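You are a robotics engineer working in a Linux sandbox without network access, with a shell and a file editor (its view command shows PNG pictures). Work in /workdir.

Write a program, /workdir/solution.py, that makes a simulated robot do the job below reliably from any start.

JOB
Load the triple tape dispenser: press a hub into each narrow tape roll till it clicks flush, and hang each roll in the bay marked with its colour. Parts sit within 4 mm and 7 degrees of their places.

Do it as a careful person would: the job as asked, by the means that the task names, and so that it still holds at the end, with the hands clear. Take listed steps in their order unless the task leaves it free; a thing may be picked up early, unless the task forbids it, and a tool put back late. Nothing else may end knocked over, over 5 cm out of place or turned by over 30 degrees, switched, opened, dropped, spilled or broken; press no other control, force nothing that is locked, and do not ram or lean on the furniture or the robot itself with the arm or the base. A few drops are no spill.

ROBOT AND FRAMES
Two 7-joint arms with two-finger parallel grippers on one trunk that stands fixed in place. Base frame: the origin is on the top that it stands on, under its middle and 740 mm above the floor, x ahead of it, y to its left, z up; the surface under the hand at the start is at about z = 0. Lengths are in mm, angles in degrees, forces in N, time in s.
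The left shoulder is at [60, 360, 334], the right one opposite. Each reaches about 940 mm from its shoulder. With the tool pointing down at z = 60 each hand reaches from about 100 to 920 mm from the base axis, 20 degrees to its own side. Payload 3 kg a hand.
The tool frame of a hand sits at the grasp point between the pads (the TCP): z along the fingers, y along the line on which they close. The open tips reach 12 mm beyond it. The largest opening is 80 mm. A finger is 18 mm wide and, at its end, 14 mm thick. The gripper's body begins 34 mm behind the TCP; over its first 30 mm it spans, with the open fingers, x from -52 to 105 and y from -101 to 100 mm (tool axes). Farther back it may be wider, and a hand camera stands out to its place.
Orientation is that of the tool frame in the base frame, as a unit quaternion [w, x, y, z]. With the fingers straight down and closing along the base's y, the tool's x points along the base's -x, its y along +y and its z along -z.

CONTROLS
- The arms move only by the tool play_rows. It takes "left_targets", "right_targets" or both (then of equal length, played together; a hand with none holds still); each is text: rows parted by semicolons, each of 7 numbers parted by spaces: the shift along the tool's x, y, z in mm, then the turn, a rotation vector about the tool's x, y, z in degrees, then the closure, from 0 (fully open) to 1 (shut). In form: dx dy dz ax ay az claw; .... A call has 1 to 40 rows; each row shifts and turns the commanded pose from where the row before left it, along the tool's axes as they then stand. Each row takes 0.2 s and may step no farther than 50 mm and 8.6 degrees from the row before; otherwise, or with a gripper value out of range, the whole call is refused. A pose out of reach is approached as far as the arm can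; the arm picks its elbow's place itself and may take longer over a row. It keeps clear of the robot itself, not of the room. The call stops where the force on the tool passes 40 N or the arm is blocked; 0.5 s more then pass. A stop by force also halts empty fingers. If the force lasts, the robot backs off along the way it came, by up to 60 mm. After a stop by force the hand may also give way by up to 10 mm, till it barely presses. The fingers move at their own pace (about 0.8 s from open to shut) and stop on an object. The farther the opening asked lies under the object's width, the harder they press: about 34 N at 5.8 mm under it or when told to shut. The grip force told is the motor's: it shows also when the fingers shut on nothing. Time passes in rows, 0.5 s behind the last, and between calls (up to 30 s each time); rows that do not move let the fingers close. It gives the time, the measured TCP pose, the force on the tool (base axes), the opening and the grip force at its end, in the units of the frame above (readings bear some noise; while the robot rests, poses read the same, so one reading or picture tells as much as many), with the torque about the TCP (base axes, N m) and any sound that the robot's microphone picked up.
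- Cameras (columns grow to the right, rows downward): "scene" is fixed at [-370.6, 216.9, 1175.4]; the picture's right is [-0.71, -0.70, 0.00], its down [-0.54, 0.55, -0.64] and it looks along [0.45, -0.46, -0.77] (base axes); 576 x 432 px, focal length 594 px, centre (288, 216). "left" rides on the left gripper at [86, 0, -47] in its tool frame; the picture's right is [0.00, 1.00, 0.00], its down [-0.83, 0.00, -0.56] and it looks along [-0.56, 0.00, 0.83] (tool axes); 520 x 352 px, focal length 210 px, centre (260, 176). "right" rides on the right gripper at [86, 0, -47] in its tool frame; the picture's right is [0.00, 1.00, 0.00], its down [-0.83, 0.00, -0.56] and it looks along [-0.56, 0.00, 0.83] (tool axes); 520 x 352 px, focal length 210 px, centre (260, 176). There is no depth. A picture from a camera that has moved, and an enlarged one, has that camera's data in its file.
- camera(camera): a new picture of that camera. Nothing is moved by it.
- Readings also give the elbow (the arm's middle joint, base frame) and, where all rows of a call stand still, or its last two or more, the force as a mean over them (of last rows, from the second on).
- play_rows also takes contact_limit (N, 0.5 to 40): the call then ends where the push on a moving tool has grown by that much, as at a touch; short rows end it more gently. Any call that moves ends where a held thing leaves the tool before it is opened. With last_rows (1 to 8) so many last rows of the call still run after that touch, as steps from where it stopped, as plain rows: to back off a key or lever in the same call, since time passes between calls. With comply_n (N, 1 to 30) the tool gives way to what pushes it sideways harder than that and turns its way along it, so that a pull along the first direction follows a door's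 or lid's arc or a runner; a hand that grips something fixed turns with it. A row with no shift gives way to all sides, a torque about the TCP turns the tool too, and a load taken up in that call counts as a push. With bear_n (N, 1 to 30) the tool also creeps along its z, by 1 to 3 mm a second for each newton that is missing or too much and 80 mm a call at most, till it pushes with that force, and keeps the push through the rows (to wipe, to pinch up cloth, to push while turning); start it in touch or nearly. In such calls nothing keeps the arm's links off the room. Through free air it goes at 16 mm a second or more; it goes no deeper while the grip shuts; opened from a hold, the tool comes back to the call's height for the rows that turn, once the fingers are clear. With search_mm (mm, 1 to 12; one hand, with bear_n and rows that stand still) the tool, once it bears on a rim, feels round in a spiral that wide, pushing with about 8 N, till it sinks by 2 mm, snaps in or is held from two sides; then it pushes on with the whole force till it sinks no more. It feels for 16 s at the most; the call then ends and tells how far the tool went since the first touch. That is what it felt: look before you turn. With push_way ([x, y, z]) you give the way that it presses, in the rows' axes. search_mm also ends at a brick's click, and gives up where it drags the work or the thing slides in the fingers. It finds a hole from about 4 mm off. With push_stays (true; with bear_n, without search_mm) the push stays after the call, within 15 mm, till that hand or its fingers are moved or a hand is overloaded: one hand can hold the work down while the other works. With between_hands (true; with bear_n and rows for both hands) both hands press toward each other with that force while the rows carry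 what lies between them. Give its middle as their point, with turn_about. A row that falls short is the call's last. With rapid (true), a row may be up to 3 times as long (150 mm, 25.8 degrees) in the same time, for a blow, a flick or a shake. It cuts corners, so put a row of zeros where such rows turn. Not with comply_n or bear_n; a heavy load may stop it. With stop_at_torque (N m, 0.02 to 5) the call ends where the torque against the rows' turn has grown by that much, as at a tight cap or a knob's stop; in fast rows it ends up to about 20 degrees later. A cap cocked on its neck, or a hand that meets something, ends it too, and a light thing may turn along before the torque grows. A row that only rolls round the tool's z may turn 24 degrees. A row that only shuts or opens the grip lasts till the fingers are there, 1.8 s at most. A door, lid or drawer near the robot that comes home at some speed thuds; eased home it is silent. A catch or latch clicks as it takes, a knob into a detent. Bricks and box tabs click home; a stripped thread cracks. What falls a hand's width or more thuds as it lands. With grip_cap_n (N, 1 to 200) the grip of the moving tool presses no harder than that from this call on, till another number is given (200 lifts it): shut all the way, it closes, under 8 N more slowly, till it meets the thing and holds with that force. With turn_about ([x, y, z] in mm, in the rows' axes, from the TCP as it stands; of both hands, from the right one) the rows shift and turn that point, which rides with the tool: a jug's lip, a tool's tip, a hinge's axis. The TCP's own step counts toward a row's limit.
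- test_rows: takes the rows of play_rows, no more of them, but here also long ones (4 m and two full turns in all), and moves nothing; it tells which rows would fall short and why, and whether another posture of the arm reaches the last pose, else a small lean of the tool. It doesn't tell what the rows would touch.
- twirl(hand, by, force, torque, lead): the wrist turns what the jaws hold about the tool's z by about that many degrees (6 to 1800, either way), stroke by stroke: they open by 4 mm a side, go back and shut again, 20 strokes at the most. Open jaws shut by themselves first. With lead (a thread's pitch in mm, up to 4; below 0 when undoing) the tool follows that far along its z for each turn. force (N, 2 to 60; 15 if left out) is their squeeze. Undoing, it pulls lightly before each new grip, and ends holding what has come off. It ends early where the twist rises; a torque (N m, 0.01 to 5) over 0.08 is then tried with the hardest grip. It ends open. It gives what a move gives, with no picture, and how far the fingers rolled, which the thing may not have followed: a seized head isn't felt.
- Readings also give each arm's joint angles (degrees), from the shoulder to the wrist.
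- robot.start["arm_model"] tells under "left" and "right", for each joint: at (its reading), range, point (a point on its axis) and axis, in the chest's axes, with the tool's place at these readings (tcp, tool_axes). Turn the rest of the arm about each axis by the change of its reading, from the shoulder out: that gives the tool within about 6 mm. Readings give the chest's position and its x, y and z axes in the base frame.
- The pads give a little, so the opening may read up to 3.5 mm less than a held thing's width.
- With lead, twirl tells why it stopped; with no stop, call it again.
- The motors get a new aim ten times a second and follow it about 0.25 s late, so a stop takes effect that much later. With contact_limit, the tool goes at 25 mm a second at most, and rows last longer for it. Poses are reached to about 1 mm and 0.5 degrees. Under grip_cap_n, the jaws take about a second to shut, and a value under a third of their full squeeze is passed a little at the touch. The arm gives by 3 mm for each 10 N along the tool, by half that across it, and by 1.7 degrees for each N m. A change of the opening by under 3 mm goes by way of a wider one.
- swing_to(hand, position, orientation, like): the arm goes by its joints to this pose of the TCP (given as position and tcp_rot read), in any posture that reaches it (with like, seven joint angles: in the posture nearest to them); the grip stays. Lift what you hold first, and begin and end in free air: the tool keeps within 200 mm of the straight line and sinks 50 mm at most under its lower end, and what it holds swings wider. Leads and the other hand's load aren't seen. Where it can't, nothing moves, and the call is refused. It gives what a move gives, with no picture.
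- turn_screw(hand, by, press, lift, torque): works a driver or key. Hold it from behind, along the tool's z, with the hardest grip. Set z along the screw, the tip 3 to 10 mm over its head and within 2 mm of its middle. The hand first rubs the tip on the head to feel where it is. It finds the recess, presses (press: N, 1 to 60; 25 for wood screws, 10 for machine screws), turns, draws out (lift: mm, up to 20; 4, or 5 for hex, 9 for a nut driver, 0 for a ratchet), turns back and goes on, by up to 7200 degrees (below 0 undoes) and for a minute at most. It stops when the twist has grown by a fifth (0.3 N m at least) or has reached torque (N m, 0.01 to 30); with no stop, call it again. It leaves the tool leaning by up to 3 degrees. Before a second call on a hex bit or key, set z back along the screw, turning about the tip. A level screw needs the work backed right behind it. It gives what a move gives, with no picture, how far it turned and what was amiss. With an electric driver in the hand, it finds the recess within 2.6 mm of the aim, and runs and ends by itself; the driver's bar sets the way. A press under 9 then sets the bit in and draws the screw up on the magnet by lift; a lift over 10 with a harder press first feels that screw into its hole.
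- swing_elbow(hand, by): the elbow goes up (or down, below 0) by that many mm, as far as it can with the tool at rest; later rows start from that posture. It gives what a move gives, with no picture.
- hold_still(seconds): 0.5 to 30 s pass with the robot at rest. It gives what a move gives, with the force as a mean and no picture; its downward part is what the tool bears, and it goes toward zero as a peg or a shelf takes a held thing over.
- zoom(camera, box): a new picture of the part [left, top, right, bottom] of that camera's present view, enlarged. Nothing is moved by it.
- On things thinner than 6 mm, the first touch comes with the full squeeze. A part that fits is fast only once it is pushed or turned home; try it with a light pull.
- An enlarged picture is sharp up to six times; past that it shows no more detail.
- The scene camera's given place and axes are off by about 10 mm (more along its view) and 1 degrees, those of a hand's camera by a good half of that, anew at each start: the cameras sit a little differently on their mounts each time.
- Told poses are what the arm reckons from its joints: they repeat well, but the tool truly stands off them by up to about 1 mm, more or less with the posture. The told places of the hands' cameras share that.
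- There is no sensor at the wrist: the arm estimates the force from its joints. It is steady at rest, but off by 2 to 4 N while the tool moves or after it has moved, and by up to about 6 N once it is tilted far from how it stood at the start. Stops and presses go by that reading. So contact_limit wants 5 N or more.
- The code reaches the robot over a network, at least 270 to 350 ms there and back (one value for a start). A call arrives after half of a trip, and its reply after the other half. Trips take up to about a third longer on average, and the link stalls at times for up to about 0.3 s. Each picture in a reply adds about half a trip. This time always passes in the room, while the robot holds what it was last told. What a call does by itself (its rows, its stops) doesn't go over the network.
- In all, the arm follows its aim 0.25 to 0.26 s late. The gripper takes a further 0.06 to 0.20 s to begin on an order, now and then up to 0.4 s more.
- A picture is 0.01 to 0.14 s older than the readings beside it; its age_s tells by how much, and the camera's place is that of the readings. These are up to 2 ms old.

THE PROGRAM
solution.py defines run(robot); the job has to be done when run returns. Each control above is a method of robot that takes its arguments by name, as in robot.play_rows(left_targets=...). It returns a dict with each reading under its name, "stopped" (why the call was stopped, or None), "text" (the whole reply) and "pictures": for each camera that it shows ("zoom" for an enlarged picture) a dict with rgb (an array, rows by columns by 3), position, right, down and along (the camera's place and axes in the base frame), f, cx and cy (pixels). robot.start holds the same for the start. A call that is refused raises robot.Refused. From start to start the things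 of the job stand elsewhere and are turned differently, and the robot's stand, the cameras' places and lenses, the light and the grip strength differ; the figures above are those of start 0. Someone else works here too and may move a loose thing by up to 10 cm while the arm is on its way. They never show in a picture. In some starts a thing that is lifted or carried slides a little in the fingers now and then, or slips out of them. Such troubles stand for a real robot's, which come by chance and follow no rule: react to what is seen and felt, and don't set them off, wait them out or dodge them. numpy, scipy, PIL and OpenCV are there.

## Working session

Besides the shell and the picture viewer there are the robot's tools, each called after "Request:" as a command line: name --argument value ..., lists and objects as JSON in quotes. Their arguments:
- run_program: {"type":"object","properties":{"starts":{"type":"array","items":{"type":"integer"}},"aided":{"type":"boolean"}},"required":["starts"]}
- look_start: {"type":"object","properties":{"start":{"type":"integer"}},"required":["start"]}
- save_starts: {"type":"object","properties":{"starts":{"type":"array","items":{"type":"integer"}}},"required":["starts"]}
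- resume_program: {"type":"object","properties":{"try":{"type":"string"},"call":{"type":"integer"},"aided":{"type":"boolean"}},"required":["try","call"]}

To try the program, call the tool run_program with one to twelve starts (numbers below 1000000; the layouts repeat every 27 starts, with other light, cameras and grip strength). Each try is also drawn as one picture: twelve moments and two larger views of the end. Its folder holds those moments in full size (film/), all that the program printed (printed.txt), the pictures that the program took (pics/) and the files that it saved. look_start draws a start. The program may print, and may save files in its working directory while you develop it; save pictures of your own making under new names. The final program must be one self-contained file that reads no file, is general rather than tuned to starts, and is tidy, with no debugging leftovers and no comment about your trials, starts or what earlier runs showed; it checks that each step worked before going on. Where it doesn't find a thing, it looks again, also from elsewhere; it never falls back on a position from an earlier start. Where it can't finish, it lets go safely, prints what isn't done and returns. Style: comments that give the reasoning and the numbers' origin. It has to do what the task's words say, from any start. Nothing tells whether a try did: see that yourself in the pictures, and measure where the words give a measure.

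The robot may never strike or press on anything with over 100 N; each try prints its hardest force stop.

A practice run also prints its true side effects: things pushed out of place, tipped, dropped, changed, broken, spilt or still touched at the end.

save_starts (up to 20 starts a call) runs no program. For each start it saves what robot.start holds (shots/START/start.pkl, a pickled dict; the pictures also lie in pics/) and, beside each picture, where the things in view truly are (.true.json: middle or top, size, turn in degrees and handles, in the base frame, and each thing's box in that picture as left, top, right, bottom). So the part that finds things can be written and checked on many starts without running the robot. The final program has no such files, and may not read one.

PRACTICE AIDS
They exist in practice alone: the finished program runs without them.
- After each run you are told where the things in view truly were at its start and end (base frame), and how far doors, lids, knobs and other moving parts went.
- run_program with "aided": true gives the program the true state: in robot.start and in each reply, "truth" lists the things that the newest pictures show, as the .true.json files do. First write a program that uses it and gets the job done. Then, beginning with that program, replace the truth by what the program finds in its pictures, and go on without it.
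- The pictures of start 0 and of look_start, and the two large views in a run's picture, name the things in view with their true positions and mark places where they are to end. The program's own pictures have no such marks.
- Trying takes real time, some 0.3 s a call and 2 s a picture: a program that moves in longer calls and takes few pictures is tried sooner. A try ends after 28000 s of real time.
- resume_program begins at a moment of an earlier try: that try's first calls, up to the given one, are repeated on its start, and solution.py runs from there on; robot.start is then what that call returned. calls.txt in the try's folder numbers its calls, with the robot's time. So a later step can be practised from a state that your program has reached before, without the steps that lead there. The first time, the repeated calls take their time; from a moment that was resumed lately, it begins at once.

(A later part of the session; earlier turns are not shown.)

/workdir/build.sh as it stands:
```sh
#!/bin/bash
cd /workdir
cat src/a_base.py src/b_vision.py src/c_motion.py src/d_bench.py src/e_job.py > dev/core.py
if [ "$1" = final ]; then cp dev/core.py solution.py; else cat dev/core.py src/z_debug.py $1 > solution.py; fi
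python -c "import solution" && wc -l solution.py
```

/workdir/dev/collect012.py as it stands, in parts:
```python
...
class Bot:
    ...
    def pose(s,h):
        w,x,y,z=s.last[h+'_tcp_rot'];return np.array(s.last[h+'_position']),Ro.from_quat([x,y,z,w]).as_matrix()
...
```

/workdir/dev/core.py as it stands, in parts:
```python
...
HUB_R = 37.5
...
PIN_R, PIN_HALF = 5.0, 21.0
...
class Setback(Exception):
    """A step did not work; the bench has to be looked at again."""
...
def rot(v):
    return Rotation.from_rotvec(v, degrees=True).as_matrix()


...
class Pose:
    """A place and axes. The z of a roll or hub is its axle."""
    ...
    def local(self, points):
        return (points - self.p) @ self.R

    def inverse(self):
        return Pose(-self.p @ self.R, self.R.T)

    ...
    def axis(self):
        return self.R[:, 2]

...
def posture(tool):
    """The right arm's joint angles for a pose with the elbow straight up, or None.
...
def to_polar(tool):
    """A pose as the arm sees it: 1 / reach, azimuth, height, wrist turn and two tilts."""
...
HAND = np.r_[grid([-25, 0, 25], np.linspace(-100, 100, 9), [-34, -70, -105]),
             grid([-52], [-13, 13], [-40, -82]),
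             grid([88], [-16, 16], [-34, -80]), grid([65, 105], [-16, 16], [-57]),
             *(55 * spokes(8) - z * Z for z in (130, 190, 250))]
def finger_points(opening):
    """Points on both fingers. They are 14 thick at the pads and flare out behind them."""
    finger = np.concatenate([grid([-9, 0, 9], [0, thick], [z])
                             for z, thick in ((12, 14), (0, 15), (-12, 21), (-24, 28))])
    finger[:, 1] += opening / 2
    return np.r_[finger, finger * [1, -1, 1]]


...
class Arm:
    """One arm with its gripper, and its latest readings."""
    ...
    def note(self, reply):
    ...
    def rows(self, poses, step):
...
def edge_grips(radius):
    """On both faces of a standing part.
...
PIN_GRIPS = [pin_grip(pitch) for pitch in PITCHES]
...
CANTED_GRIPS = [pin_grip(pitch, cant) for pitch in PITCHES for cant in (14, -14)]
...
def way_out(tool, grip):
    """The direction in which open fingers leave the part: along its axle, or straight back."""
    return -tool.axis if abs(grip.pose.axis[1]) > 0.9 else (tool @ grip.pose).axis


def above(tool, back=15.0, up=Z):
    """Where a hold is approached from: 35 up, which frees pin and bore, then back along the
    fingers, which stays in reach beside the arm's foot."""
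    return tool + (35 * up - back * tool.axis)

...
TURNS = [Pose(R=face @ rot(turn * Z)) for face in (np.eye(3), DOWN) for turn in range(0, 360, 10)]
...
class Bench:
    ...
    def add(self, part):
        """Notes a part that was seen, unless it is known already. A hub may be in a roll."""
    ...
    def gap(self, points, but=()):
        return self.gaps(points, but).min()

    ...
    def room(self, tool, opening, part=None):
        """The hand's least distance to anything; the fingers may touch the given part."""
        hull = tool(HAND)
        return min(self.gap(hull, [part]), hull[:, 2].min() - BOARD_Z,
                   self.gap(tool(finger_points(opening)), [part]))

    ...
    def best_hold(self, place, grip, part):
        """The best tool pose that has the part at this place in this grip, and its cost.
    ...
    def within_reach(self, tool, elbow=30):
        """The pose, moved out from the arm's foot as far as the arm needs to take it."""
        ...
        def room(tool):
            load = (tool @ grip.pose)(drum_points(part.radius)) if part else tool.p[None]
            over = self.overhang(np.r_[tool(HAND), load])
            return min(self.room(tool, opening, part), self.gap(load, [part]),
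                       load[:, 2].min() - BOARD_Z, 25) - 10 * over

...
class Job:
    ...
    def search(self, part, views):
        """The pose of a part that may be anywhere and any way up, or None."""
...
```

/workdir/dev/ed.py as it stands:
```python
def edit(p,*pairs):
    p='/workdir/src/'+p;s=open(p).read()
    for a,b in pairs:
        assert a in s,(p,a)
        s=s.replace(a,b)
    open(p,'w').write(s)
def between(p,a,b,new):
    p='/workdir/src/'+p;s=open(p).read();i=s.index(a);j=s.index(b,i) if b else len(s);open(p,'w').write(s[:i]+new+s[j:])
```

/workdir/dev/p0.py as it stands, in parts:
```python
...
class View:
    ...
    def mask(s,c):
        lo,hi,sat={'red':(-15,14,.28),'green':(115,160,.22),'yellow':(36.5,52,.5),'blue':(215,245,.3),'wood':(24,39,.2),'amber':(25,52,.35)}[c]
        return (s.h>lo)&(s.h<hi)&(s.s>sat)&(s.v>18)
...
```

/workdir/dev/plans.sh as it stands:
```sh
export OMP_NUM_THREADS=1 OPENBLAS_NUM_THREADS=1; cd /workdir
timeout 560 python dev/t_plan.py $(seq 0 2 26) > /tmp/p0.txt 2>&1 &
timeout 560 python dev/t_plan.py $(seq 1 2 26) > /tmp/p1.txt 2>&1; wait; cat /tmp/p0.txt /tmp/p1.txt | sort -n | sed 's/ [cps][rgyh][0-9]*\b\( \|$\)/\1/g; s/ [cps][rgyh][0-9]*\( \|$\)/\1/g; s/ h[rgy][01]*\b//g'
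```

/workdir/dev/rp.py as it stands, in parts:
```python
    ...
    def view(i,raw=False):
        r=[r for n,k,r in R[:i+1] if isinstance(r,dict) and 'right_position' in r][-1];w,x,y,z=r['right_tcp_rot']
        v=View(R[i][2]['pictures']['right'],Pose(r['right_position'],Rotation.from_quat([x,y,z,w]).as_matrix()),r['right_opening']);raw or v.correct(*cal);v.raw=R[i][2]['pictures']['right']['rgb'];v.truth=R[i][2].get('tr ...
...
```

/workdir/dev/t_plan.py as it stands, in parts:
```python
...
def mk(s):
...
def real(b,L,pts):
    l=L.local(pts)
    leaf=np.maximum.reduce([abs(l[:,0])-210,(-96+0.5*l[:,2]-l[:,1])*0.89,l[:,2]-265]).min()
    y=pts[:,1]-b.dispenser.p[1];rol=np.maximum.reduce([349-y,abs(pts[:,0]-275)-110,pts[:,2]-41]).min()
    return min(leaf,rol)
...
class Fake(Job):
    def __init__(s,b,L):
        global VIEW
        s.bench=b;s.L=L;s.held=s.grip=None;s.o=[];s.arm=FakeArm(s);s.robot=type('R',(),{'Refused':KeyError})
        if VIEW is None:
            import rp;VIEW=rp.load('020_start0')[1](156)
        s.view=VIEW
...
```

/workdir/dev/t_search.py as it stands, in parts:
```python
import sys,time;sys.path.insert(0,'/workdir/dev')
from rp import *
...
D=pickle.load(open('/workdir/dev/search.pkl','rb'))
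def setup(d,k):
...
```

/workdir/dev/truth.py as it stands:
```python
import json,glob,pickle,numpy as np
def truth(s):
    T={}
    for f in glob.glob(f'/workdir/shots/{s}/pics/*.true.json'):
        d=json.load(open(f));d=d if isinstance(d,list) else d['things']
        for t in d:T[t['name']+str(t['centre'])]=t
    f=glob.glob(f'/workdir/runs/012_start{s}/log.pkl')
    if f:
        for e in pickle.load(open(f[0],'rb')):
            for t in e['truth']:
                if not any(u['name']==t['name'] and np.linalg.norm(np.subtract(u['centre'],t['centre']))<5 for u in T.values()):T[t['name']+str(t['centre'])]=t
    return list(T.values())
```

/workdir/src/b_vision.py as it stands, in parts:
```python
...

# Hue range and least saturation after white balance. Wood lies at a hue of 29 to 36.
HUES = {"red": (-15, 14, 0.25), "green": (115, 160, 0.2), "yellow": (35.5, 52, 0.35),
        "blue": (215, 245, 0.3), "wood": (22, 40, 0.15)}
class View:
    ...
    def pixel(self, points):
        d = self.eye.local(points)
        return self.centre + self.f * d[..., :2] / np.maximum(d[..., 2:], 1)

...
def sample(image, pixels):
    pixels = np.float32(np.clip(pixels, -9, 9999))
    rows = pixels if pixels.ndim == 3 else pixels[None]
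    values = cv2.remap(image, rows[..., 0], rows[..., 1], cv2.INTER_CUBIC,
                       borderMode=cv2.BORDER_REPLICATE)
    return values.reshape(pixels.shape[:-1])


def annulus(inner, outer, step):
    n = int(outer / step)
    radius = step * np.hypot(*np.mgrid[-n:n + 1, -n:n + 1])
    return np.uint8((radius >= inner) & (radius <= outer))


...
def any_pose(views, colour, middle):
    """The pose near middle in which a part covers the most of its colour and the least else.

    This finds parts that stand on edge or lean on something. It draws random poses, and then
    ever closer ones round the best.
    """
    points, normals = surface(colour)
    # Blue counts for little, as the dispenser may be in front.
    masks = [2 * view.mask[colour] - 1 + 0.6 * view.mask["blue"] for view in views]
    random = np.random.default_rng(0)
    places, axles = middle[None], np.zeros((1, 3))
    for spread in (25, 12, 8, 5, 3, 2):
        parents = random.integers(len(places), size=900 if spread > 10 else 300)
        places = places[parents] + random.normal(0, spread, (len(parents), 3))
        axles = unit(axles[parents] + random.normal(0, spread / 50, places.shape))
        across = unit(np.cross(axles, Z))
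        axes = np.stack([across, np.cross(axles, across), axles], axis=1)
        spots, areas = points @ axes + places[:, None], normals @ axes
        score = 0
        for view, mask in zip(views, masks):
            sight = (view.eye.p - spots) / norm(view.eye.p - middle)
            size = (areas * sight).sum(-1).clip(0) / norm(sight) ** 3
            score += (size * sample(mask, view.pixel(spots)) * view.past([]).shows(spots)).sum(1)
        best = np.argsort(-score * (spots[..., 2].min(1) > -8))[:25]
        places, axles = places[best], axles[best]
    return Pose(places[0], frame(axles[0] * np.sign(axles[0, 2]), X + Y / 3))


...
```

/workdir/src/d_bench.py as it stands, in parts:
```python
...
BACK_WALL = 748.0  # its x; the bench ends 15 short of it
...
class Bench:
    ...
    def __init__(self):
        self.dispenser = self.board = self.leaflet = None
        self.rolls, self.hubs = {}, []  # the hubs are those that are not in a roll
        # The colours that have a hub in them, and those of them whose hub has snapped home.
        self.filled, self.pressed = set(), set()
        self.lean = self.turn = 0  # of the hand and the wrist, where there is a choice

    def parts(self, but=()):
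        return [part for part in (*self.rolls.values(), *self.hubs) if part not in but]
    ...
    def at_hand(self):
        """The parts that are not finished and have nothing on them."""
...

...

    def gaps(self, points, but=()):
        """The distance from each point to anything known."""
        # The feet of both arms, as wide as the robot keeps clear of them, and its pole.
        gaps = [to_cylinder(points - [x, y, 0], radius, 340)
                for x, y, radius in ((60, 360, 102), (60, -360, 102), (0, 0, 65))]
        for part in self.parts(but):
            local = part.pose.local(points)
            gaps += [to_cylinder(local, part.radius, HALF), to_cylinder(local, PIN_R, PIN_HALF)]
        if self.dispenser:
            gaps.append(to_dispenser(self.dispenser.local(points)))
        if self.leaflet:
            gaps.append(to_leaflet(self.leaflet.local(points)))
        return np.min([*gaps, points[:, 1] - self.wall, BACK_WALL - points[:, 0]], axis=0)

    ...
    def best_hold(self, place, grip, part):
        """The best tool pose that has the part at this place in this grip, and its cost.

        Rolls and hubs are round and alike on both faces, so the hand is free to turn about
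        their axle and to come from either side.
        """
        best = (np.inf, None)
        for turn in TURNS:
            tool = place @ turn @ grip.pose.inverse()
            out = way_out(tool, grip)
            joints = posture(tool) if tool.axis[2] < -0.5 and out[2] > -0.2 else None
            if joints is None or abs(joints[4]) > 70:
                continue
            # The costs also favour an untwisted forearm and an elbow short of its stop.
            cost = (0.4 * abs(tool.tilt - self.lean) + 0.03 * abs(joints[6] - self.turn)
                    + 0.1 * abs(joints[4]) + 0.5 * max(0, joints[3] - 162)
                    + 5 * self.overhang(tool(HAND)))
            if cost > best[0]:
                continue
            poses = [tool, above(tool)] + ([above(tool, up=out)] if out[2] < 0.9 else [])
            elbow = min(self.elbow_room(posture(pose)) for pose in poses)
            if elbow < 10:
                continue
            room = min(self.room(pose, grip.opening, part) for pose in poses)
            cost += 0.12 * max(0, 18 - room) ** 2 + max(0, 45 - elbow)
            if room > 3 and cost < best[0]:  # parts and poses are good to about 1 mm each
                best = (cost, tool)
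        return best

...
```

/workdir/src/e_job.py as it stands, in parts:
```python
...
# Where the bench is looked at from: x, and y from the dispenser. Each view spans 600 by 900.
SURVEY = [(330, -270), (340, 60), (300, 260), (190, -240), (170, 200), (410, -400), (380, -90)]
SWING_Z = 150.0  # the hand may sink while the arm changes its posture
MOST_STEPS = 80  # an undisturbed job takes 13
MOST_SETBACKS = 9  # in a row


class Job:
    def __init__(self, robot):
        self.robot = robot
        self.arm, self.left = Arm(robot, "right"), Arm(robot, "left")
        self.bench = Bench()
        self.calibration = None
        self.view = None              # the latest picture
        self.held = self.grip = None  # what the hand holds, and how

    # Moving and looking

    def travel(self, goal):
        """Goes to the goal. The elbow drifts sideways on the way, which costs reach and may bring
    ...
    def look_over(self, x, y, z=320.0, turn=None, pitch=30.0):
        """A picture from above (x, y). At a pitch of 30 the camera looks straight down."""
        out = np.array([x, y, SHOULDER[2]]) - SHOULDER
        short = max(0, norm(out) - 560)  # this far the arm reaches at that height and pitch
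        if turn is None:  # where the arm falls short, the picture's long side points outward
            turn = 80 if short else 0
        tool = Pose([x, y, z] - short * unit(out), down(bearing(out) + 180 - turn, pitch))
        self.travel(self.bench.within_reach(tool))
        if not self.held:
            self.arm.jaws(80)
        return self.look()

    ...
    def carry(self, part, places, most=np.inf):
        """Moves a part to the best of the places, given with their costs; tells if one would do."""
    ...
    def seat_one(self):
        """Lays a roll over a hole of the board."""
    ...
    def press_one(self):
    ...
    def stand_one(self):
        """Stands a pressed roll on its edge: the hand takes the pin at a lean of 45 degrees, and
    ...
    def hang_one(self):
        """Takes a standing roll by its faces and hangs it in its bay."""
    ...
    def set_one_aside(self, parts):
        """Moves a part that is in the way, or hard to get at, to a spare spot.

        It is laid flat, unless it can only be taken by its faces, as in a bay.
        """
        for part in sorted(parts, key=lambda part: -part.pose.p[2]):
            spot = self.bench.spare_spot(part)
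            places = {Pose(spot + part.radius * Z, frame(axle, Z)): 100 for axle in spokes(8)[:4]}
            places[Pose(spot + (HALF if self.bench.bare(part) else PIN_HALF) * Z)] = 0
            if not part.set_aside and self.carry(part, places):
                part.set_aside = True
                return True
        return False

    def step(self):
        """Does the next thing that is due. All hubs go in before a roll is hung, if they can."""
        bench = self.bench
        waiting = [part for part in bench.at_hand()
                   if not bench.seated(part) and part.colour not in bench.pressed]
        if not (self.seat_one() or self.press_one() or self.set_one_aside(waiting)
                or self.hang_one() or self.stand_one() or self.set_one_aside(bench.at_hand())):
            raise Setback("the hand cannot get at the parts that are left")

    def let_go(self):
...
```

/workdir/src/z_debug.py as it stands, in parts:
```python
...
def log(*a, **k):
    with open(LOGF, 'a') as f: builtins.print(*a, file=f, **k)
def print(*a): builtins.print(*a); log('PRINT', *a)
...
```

View /tmp/a.png

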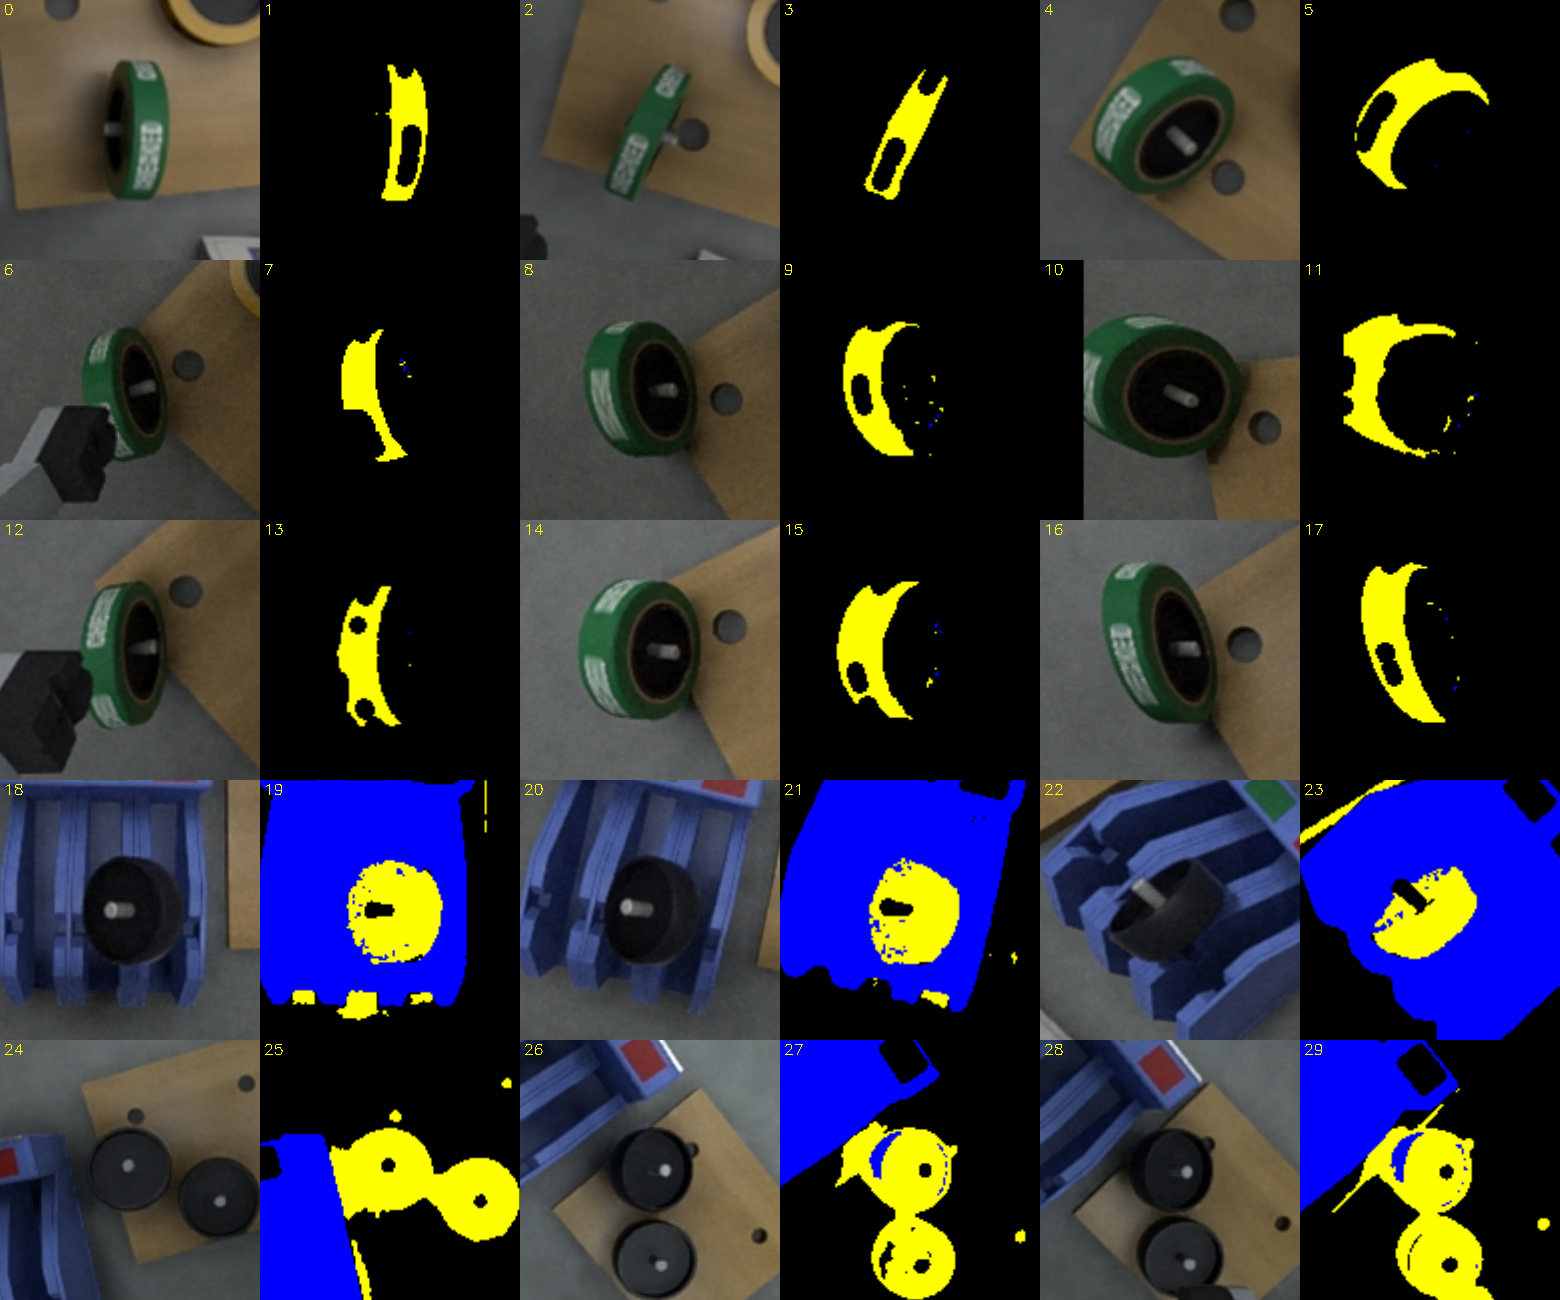

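```bash
cd /workdir && export OMP_NUM_THREADS=1 && python - <<'E'
import sys;sys.path.insert(0,'dev')
from ed import *
edit('b_vision.py',
('''# Hue range and least saturation after white balance. Wood lies at a hue of 29 to 36.
HUES = {"red": (-15, 14, 0.25), "green": (115, 160, 0.2),''','''# Hue range and least saturation after white balance. Wood lies at a hue of 29 to 36, and its
# light turns the green tape olive.
HUES = {"red": (-15, 14, 0.25), "green": (80, 165, 0.25),'''),
('''    random = np.random.default_rng(0)
''','''    # A pin shows as a gap in the dark, and tells which way a hub is tipped.
    pins = [cv2.blur(cv2.morphologyEx(view.mask["dark"], cv2.MORPH_BLACKHAT, annulus(0, 8.3, 1))
                     * (1 - view.mask["blue"]), (5, 5)) for view in views]
    random = np.random.default_rng(0)
'''),
('''        for view, mask in zip(views, masks):
            sight = (view.eye.p - spots)''','''        for view, mask, pin in zip(views, masks, pins):
            facing = np.sign(((view.eye.p - places) * axles).sum(1, keepdims=True))
            for end in (PIN_HALF, PIN_HALF - 7):  # together worth a third of a hub's face
                score += 2500 * sample(pin, view.pixel(places + end * facing * axles))
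            sight = (view.eye.p - spots)'''))
E
./build.sh; time python dev/t_search.py
```

```text
1803 solution.py
(9, 2) 020_start2@24 green [330.0, -408.0, 20.0] t8 n3/3 none 
(12, 2) 021_start29@264 green [415.0, -267.0, 66.0] t90 n3/7 poor [  4.6  -1.2 -12. ] dt0
(26, 2) 021_start39@22 green [240.0, -510.0, 20.0] t9 n3/3 none 
(77, 3) 025_start70@268 yellow [345.0, -501.0, 61.0] t98 n3/4 poor [5.6 6.8 5. ] dt8
(86, 2) 028_start100@214 green [352.0, -175.0, 66.0] t90 n3/5 poor [ 3.2  3.1 -2.3] dt5
(89, 1) 028_start105@146 red [633.0, -532.0, 54.0] t90 n5/5 none 
(90, 1) 028_start105@185 red [633.0, -532.0, 54.0] t90 n5/7 wrong [ 30.4 -86.1 -18.8] dt8
(119, 2) 028_start83@188 green [650.0, -265.0, 54.0] t90 n4/4 none 
(120, 3) 028_start83@241 yellow [326.0, -235.0, 66.0] t90 n4/4 poor [  0.4   0.6 -12. ] dt0
(125, 3) 028_start88@267 yellow [447.0, -609.0, 21.0] t10 n3/3 none 
(128, 3) 028_start90@321 yellow [627.0, -528.0, 54.0] t90 n8/8 none 
(130, 2) 028_start93@21 green [240.0, -510.0, 20.0] t9 n3/3 none 
(132, 2) 028_start93@229 green [686.0, -322.0, 54.0] t90 n8/8 none 
Counter({'ok': 144, 'none': 8, 'poor': 4, 'wrong': 1}) 3.2152777777777777 0.9847825042761055
real	1m59.491s
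user	3m45.398s
sys	0m4.135s
```

```bash
cd /workdir && export OMP_NUM_THREADS=1 && cat > /tmp/m.py <<'E'
import sys;sys.path.insert(0,'/workdir/dev')
from t_search import *
for a in [(106,5),(107,5)]:
    j,V,part,t=setup(D[a[0]],a[1]);b=j.bench;part.pose=j.search(part,V[:4]);b.hubs.append(part)
    print(b.dispenser.local(part.pose.p),part.pose.axis@b.dispenser.R*100)
    for name,G in (('pin',PIN_GRIPS),('cant',CANTED_GRIPS),('edge',edge_grips(HUB_R))):
        print(name,[round(b.best_hold(part.pose,g,part)[0],0) for g in G])
        for g in G:
            o=[]
            for turn in TURNS:
                tool=part.pose@turn@g.pose.inverse();out=way_out(tool,g)
                q=posture(tool) if tool.axis[2]<-0.5 and out[2]>-.2 else None
                if q is None:continue
                o.append((round(min(b.room(p,g.opening,part) for p in (tool,above(tool),above(tool,up=out)))),round(b.gap(tool(HAND),[part])),round(b.gap(tool(finger_points(g.opening)),[part])),round(tool.tilt),round(q[4]),[posture(p) is not None for p in (above(tool),above(tool,up=out))]))
            if name!='cant':print('   ',len(o),sorted(o)[-2:])
E
python /tmp/m.py
```

```text
[-19.2  16.7 106.2] [65.3 -6.3 75.5]
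pin [np.float64(33.0), np.float64(34.0), np.float64(34.0), np.float64(27.0), np.float64(20.0), inf, inf, inf]
    26 [(11, 20, 11, 41, 61, [True, True]), (11, 20, 11, 41, 61, [True, True])]
    18 [(11, 11, 11, 51, 63, [True, True]), (11, 11, 12, 51, 61, [True, True])]
    14 [(6, 22, 6, 26, 37, [True, True]), (7, 29, 7, 24, 38, [True, True])]
    10 [(7, 26, 7, 22, 23, [True, True]), (9, 37, 9, 18, 23, [True, True])]
    8 [(7, 36, 7, 23, 5, [True, True]), (9, 41, 9, 17, 1, [True, True])]
    10 [(-2, -2, 5, 50, 69, [False, True]), (3, 3, 3, 49, 71, [False, True])]
    6 [(-10, -10, 4, 57, 78, [False, False]), (-7, -7, 6, 58, 74, [False, True])]
    0 []
cant [np.float64(22.0), np.float64(31.0), np.float64(23.0), np.float64(23.0), np.float64(23.0), np.float64(21.0), np.float64(16.0), np.float64(18.0), np.float64(12.0), np.float64(13.0), np.float64(20.0), np.float64(35.0), np.float64(19.0), np.float64(37.0), np.float64(15.0), np.float64(57.0)]
edge [np.float64(49.0), np.float64(34.0)]
    14 [(4, 37, 4, 49, -47, [True, True]), (4, 37, 4, 49, -47, [True, True])]
    14 [(10, 37, 10, 49, -47, [True, True]), (10, 37, 10, 49, -47, [True, True])]
[ 34.7 -36.7  92.5] [  4.4 -70.2  71. ]
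pin [inf, inf, inf, inf, inf, inf, inf, inf]
    0 []
    0 []
    0 []
    0 []
    0 []
    0 []
    0 []
    0 []
cant [inf, inf, inf, inf, inf, inf, inf, inf, inf, inf, inf, inf, inf, inf, inf, inf]
edge [inf, inf]
    17 [(-4, -2, -4, 45, -7, [True, True]), (-4, -2, -4, 45, -7, [True, True])]
    17 [(-1, -1, 1, 46, -1, [True, True]), (-1, -1, 1, 46, -1, [True, True])]
```

```bash
cd /workdir && export OMP_NUM_THREADS=1 && python - <<'E'
import sys;sys.path.insert(0,'dev')
from ed import *
edit('d_bench.py',
("""        self.lean = self.turn = 0  # of the hand and the wrist, where there is a choice
""","""        self.lean = self.turn = 0  # of the hand and the wrist, where there is a choice
        self.slack = 0             # how much of the hulls' margin a hold may use up
"""),
("""            room = min(self.room(pose, grip.opening, part) for pose in poses)
""","""            room = min(self.room(pose, grip.opening, part) + self.slack * (pose is tool)
                       for pose in poses)
"""))
edit('e_job.py',
("""SURVEY = [(330, -270), (340, 60), (300, 260), (190, -240), (170, 200), (410, -400), (380, -90)]
""","""SURVEY = [(330, -270), (340, 60), (300, 260), (190, -240), (170, 200), (410, -400), (380, -90),
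          (560, -440), (570, -370)]
"""),
("""MOST_SETBACKS = 9  # in a row
""","""MOST_SETBACKS = 9  # in a row
MOST_ASIDES = 10  # moves that only make room
"""),
("""        self.held = self.grip = None  # what the hand holds, and how
""","""        self.held = self.grip = None  # what the hand holds, and how
        self.asides = 0
"""),
("""            if not part.set_aside and self.carry(part, places):
                part.set_aside = True
""","""            if self.asides < MOST_ASIDES and not part.set_aside and self.carry(part, places):
                part.set_aside = True
                self.asides += 1
"""),
("""        if not (self.seat_one() or self.press_one() or self.set_one_aside(waiting)
                or self.hang_one() or self.stand_one() or self.set_one_aside(bench.at_hand())):
            raise Setback("the hand cannot get at the parts that are left")
""","""        # Where no hold has room to spare, a tight one is tried, as the hand feels its way in.
        for bench.slack in (0, 5):
            if self.seat_one() or self.press_one() or self.set_one_aside(waiting):
                return
        for bench.slack in (0, 5):
            if self.hang_one() or self.stand_one() or self.set_one_aside(bench.at_hand()):
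                return
        raise Setback("the hand cannot get at the parts that are left")
"""))
E
./build.sh; cat > /tmp/sv.py <<'E'
import sys;sys.path.insert(0,'/workdir/dev')
from t_plan import *
for s in range(27):
    b,L=mk(s);j=Fake(b,L);o=[]
    for shift in (30,-20):
      for x,y in SURVEY:
        try:j.look_over(x+shift,b.dispenser.p[1]+y+shift)
        except Setback as e:o.append((x,y,shift,str(e)))
        if posture(j.arm.pose) is None:o.append((x,y,shift,'nopost'))
    a=j.arm;print(s,a.sw,round(a.gap[0]),round(a.elbow),round(a.lim),o)
E
python /tmp/sv.py
```

```text
1814 solution.py
0 3 40 99 0 []
1 3 -20 99 0 []
2 1 -24 23 0 []
3 1 -24 23 0 []
4 3 17 99 0 []
5 1 -24 17 0 []
6 1 -24 23 0 []
7 3 14 99 0 []
8 1 -24 18 0 []
9 5 27 99 0 []
10 5 4 99 0 []
11 5 29 99 0 []
12 1 -24 40 0 []
13 3 10 99 0 []
14 1 -24 18 0 []
15 3 37 99 0 []
16 3 27 99 0 []
17 5 -1 99 0 []
18 1 -24 21 0 []
19 1 -22 20 0 []
20 1 -23 20 0 []
21 0 51 99 0 []
22 3 38 99 0 []
23 3 3 99 0 []
24 5 34 99 0 []
25 1 -24 22 0 []
26 1 -24 22 0 []
```

```bash
cd /workdir && export OMP_NUM_THREADS=1 && python - <<'E'
import sys;sys.path.insert(0,'dev')
from ed import *
edit('e_job.py',
("""        self.travel(self.bench.within_reach(tool))
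        if not self.held:
""","""        if self.bench.gap(tool(HAND), [self.held]) < 35:  # the wrist leans toward a wall
            tool = tool @ Pose(R=rot(-pitch * Y))
        self.travel(self.bench.within_reach(tool))
        if not self.held:
"""))
E
./build.sh; python /tmp/sv.py | tr '\n' ';'
```

```text
1816 solution.py
0 3 40 99 0 [];1 3 14 99 0 [];2 0 14 23 0 [];3 1 14 23 0 [];4 3 39 99 0 [];5 3 14 16 0 [];6 1 14 23 0 [];7 3 35 99 0 [];8 3 14 19 0 [];9 5 39 99 0 [];10 5 15 99 0 [];11 5 37 99 0 [];12 1 30 40 0 [];13 3 14 99 0 [];14 1 32 17 0 [];15 3 37 99 0 [];16 3 60 99 0 [];17 5 17 99 0 [];18 1 14 22 0 [];19 1 14 17 0 [];20 3 14 19 0 [];21 0 51 99 0 [];22 3 38 99 0 [];23 3 55 99 0 [];24 5 42 99 0 [];25 3 14 16 0 [];26 1 14 22 0 [];
```

```bash
cd /workdir && export OMP_NUM_THREADS=1 && python - <<'E'
import sys;sys.path.insert(0,'dev')
from ed import *
edit('e_job.py',
("""        if self.bench.gap(tool(HAND), [self.held]) < 35:  # the wrist leans toward a wall
""","""        if self.bench.to_walls(tool(HAND)).min() < 40:  # the pitch leans the wrist outward
"""),("(560, -440), (570, -370)","(520, -440), (550, -370)"))
edit('d_bench.py',
("""    def gaps(self, points, but=()):
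""","""    def to_walls(self, points):
        return np.minimum(points[:, 1] - self.wall, BACK_WALL - points[:, 0])

    def gaps(self, points, but=()):
"""),
("np.min([*gaps, points[:, 1] - self.wall, BACK_WALL - points[:, 0]], axis=0)","np.min([*gaps, self.to_walls(points)], axis=0)"))
s=open('dev/t_plan.py').read()
s=s.replace("s.bench=b;s.L=L;","s.bench=b;s.asides=0;s.L=L;")
open('dev/t_plan.py','w').write(s)
E
./build.sh; python /tmp/sv.py | tr '\n' ';'; cat dev/drop2.py; cat dev/drop.py
```

```text
1819 solution.py
0 3 59 99 0 [];1 3 22 99 0 [];2 1 22 23 0 [];3 1 22 23 0 [];4 5 56 99 0 [];5 1 22 19 0 [];6 1 22 23 0 [];7 5 55 99 0 [];8 1 21 15 0 [];9 5 39 99 0 [];10 5 4 99 0 [];11 5 29 99 0 [];12 1 37 40 0 [];13 3 10 99 0 [];14 1 32 18 0 [];15 3 60 99 0 [];16 3 52 99 0 [];17 5 8 99 0 [];18 1 22 21 0 [];19 1 16 19 0 [];20 1 20 17 0 [];21 0 55 99 0 [];22 3 59 99 0 [];23 5 50 99 0 [];24 5 34 99 0 [];25 1 22 15 0 [];26 1 22 22 0 [];
# ---- practice only: opens the fingers while an upright roll is on its way, to exercise the recovery
import zlib
_go=Arm.go;_ti=Job.__init__
def _init(self,robot):
    _ti(self,robot);self.arm.job=self;self.rng=np.random.default_rng(zlib.crc32(robot.start['pictures']['scene']['rgb'].tobytes()))
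    self.which={1,3,5};self.n=0;self.left_rows=None
Job.__init__=_init
_grasp=Job.grasp
def grasp(self,part,grip):
    self.left_rows=None;_grasp(self,part,grip)
    if grip.width==2*HALF:
        self.n+=1
        if self.n in self.which:self.left_rows=int(self.rng.choice([2,3,4,4,6,8,12,16]))
Job.grasp=grasp
def go(self,*poses,step=40):
    j=getattr(self,'job',None)
    if j and j.held and j.left_rows is not None:
        rows=self.rows(poses,step)[:40]
        if j.left_rows<=len(rows):
            n=j.left_rows;j.left_rows=None
            self.note(self.robot.play_rows(right_targets=";".join(" ".join(f"{v:.3f}" for v in (*row,1 if i<n-1 else 0.55)) for i,row in enumerate(rows[:n+4]))))
            log('PRINT DROP',j.held.name,(self.pose@j.grip.pose).p);self.closure=0.55
            raise Setback('practice drop')
        j.left_rows-=len(rows)
    _go(self,*poses,step=step)
Arm.go=go

# ---- practice only: opens the fingers on the way now and then, to exercise the recovery
import zlib
MOST_SETBACKS=14
_go=Arm.go;_ti=Job.__init__;DROPS=[]
def _init(self,robot):
    _ti(self,robot);self.arm.job=self;self.rng=np.random.default_rng(zlib.crc32(robot.start['pictures']['scene']['rgb'].tobytes()))
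    self.which=set(self.rng.choice(range(1,14),4,replace=False).tolist());self.n=0;self.left_rows=None
Job.__init__=_init
_take=Job.take
def take(self,part,grip):
    self.left_rows=None;_take(self,part,grip);self.n+=1
    if self.n in self.which:self.left_rows=int(self.rng.integers(1,3 if self.bench.bare(part) else 20))
Job.take=take
def go(self,*poses,**k):
    j=getattr(self,'job',None)
    if j and j.held and j.left_rows is not None:
        if j.left_rows<=len(poses):
            n=j.left_rows;j.left_rows=None;_go(self,*poses[:n],**k);log('PRINT DROP',j.held.name,(self.pose@j.grip.pose).p,round((self.pose@j.grip.pose).tilt))
            self.jaws(j.grip.width+14);self.jaws(0);raise Setback('practice drop')
        j.left_rows-=len(poses)
    _go(self,*poses,**k)
Arm.go=go
```

```bash
cd /workdir && export OMP_NUM_THREADS=1 && cat > /tmp/sv.py <<'E'
import sys;sys.path.insert(0,'/workdir/dev')
from t_plan import *
for s in (10,13,17,19):
    b,L=mk(s);j=Fake(b,L);o=[];a=j.arm
    for shift in (30,-20):
      for x,y in SURVEY:
        a.gap=(99,'')
        j.look_over(x+shift,b.dispenser.p[1]+y+shift)
        if a.gap[0]<20:print(s,x,y,shift,a.gap,a.pose.p,to_polar(a.pose)[3:],round(real(b,L,a.pose(HAND))),b.to_walls(a.pose(HAND)).min().round(),b.gap(a.pose(HAND)).round())
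E
python /tmp/sv.py
```

```text
10 170 200 -20 (np.float64(4.145960945380708), '0w') [150. -85. 320.] [-0.  0. 30.] 288 480.0 4.0
13 170 200 -20 (np.float64(9.52962230773997), '0w') [150.  -8. 320.] [-0.  0. 30.] 288 483.0 10.0
17 170 200 -20 (np.float64(7.647285771384375), '0w') [150. -95. 320.] [-0.  0. 30.] 288 479.0 8.0
19 170 200 -20 (np.float64(16.133715285552718), '0w') [140.7 194.2 320. ] [80.  0. 30.] 288 435.0 16.0
```

```bash
cd /workdir && sed -i 's/(170, 200)/(185, 200)/' src/e_job.py && cat > dev/drop4.py <<'E'

# ---- practice only: opens the fingers while a hub crosses the dispenser, to exercise the recovery
import zlib
_go=Arm.go;_ti=Job.__init__
def _init(self,robot):
    _ti(self,robot);self.arm.job=self;self.rng=np.random.default_rng(zlib.crc32(robot.start['pictures']['scene']['rgb'].tobytes()));self.dropped=set()
Job.__init__=_init
def go(self,*poses,step=40):
    j=getattr(self,'job',None)
    if j and j.held and not j.held.colour and len(j.bench.pressed) not in j.dropped and len(poses)>4:
        at=j.rng.uniform(-80,90);x=[j.bench.dispenser.local(p.p)[0] for p in poses]
        if x[0]<at<x[-1]:
            n=len(self.rows(poses[:int(np.argmin(abs(np.array(x)-at)))+1],step));rows=self.rows(poses,step)[:min(40,n+4)];j.dropped.add(len(j.bench.pressed))
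            self.note(self.robot.play_rows(right_targets=";".join(" ".join(f"{v:.3f}" for v in (*row,1 if i<n-1 else 0.8)) for i,row in enumerate(rows))))
            log('PRINT DROP',j.held.name,round(at));self.closure=0.8
            raise Setback('practice drop')
    _go(self,*poses,step=step)
Arm.go=go
E
./build.sh dev/drop4.py
```

```text
1837 solution.py
```

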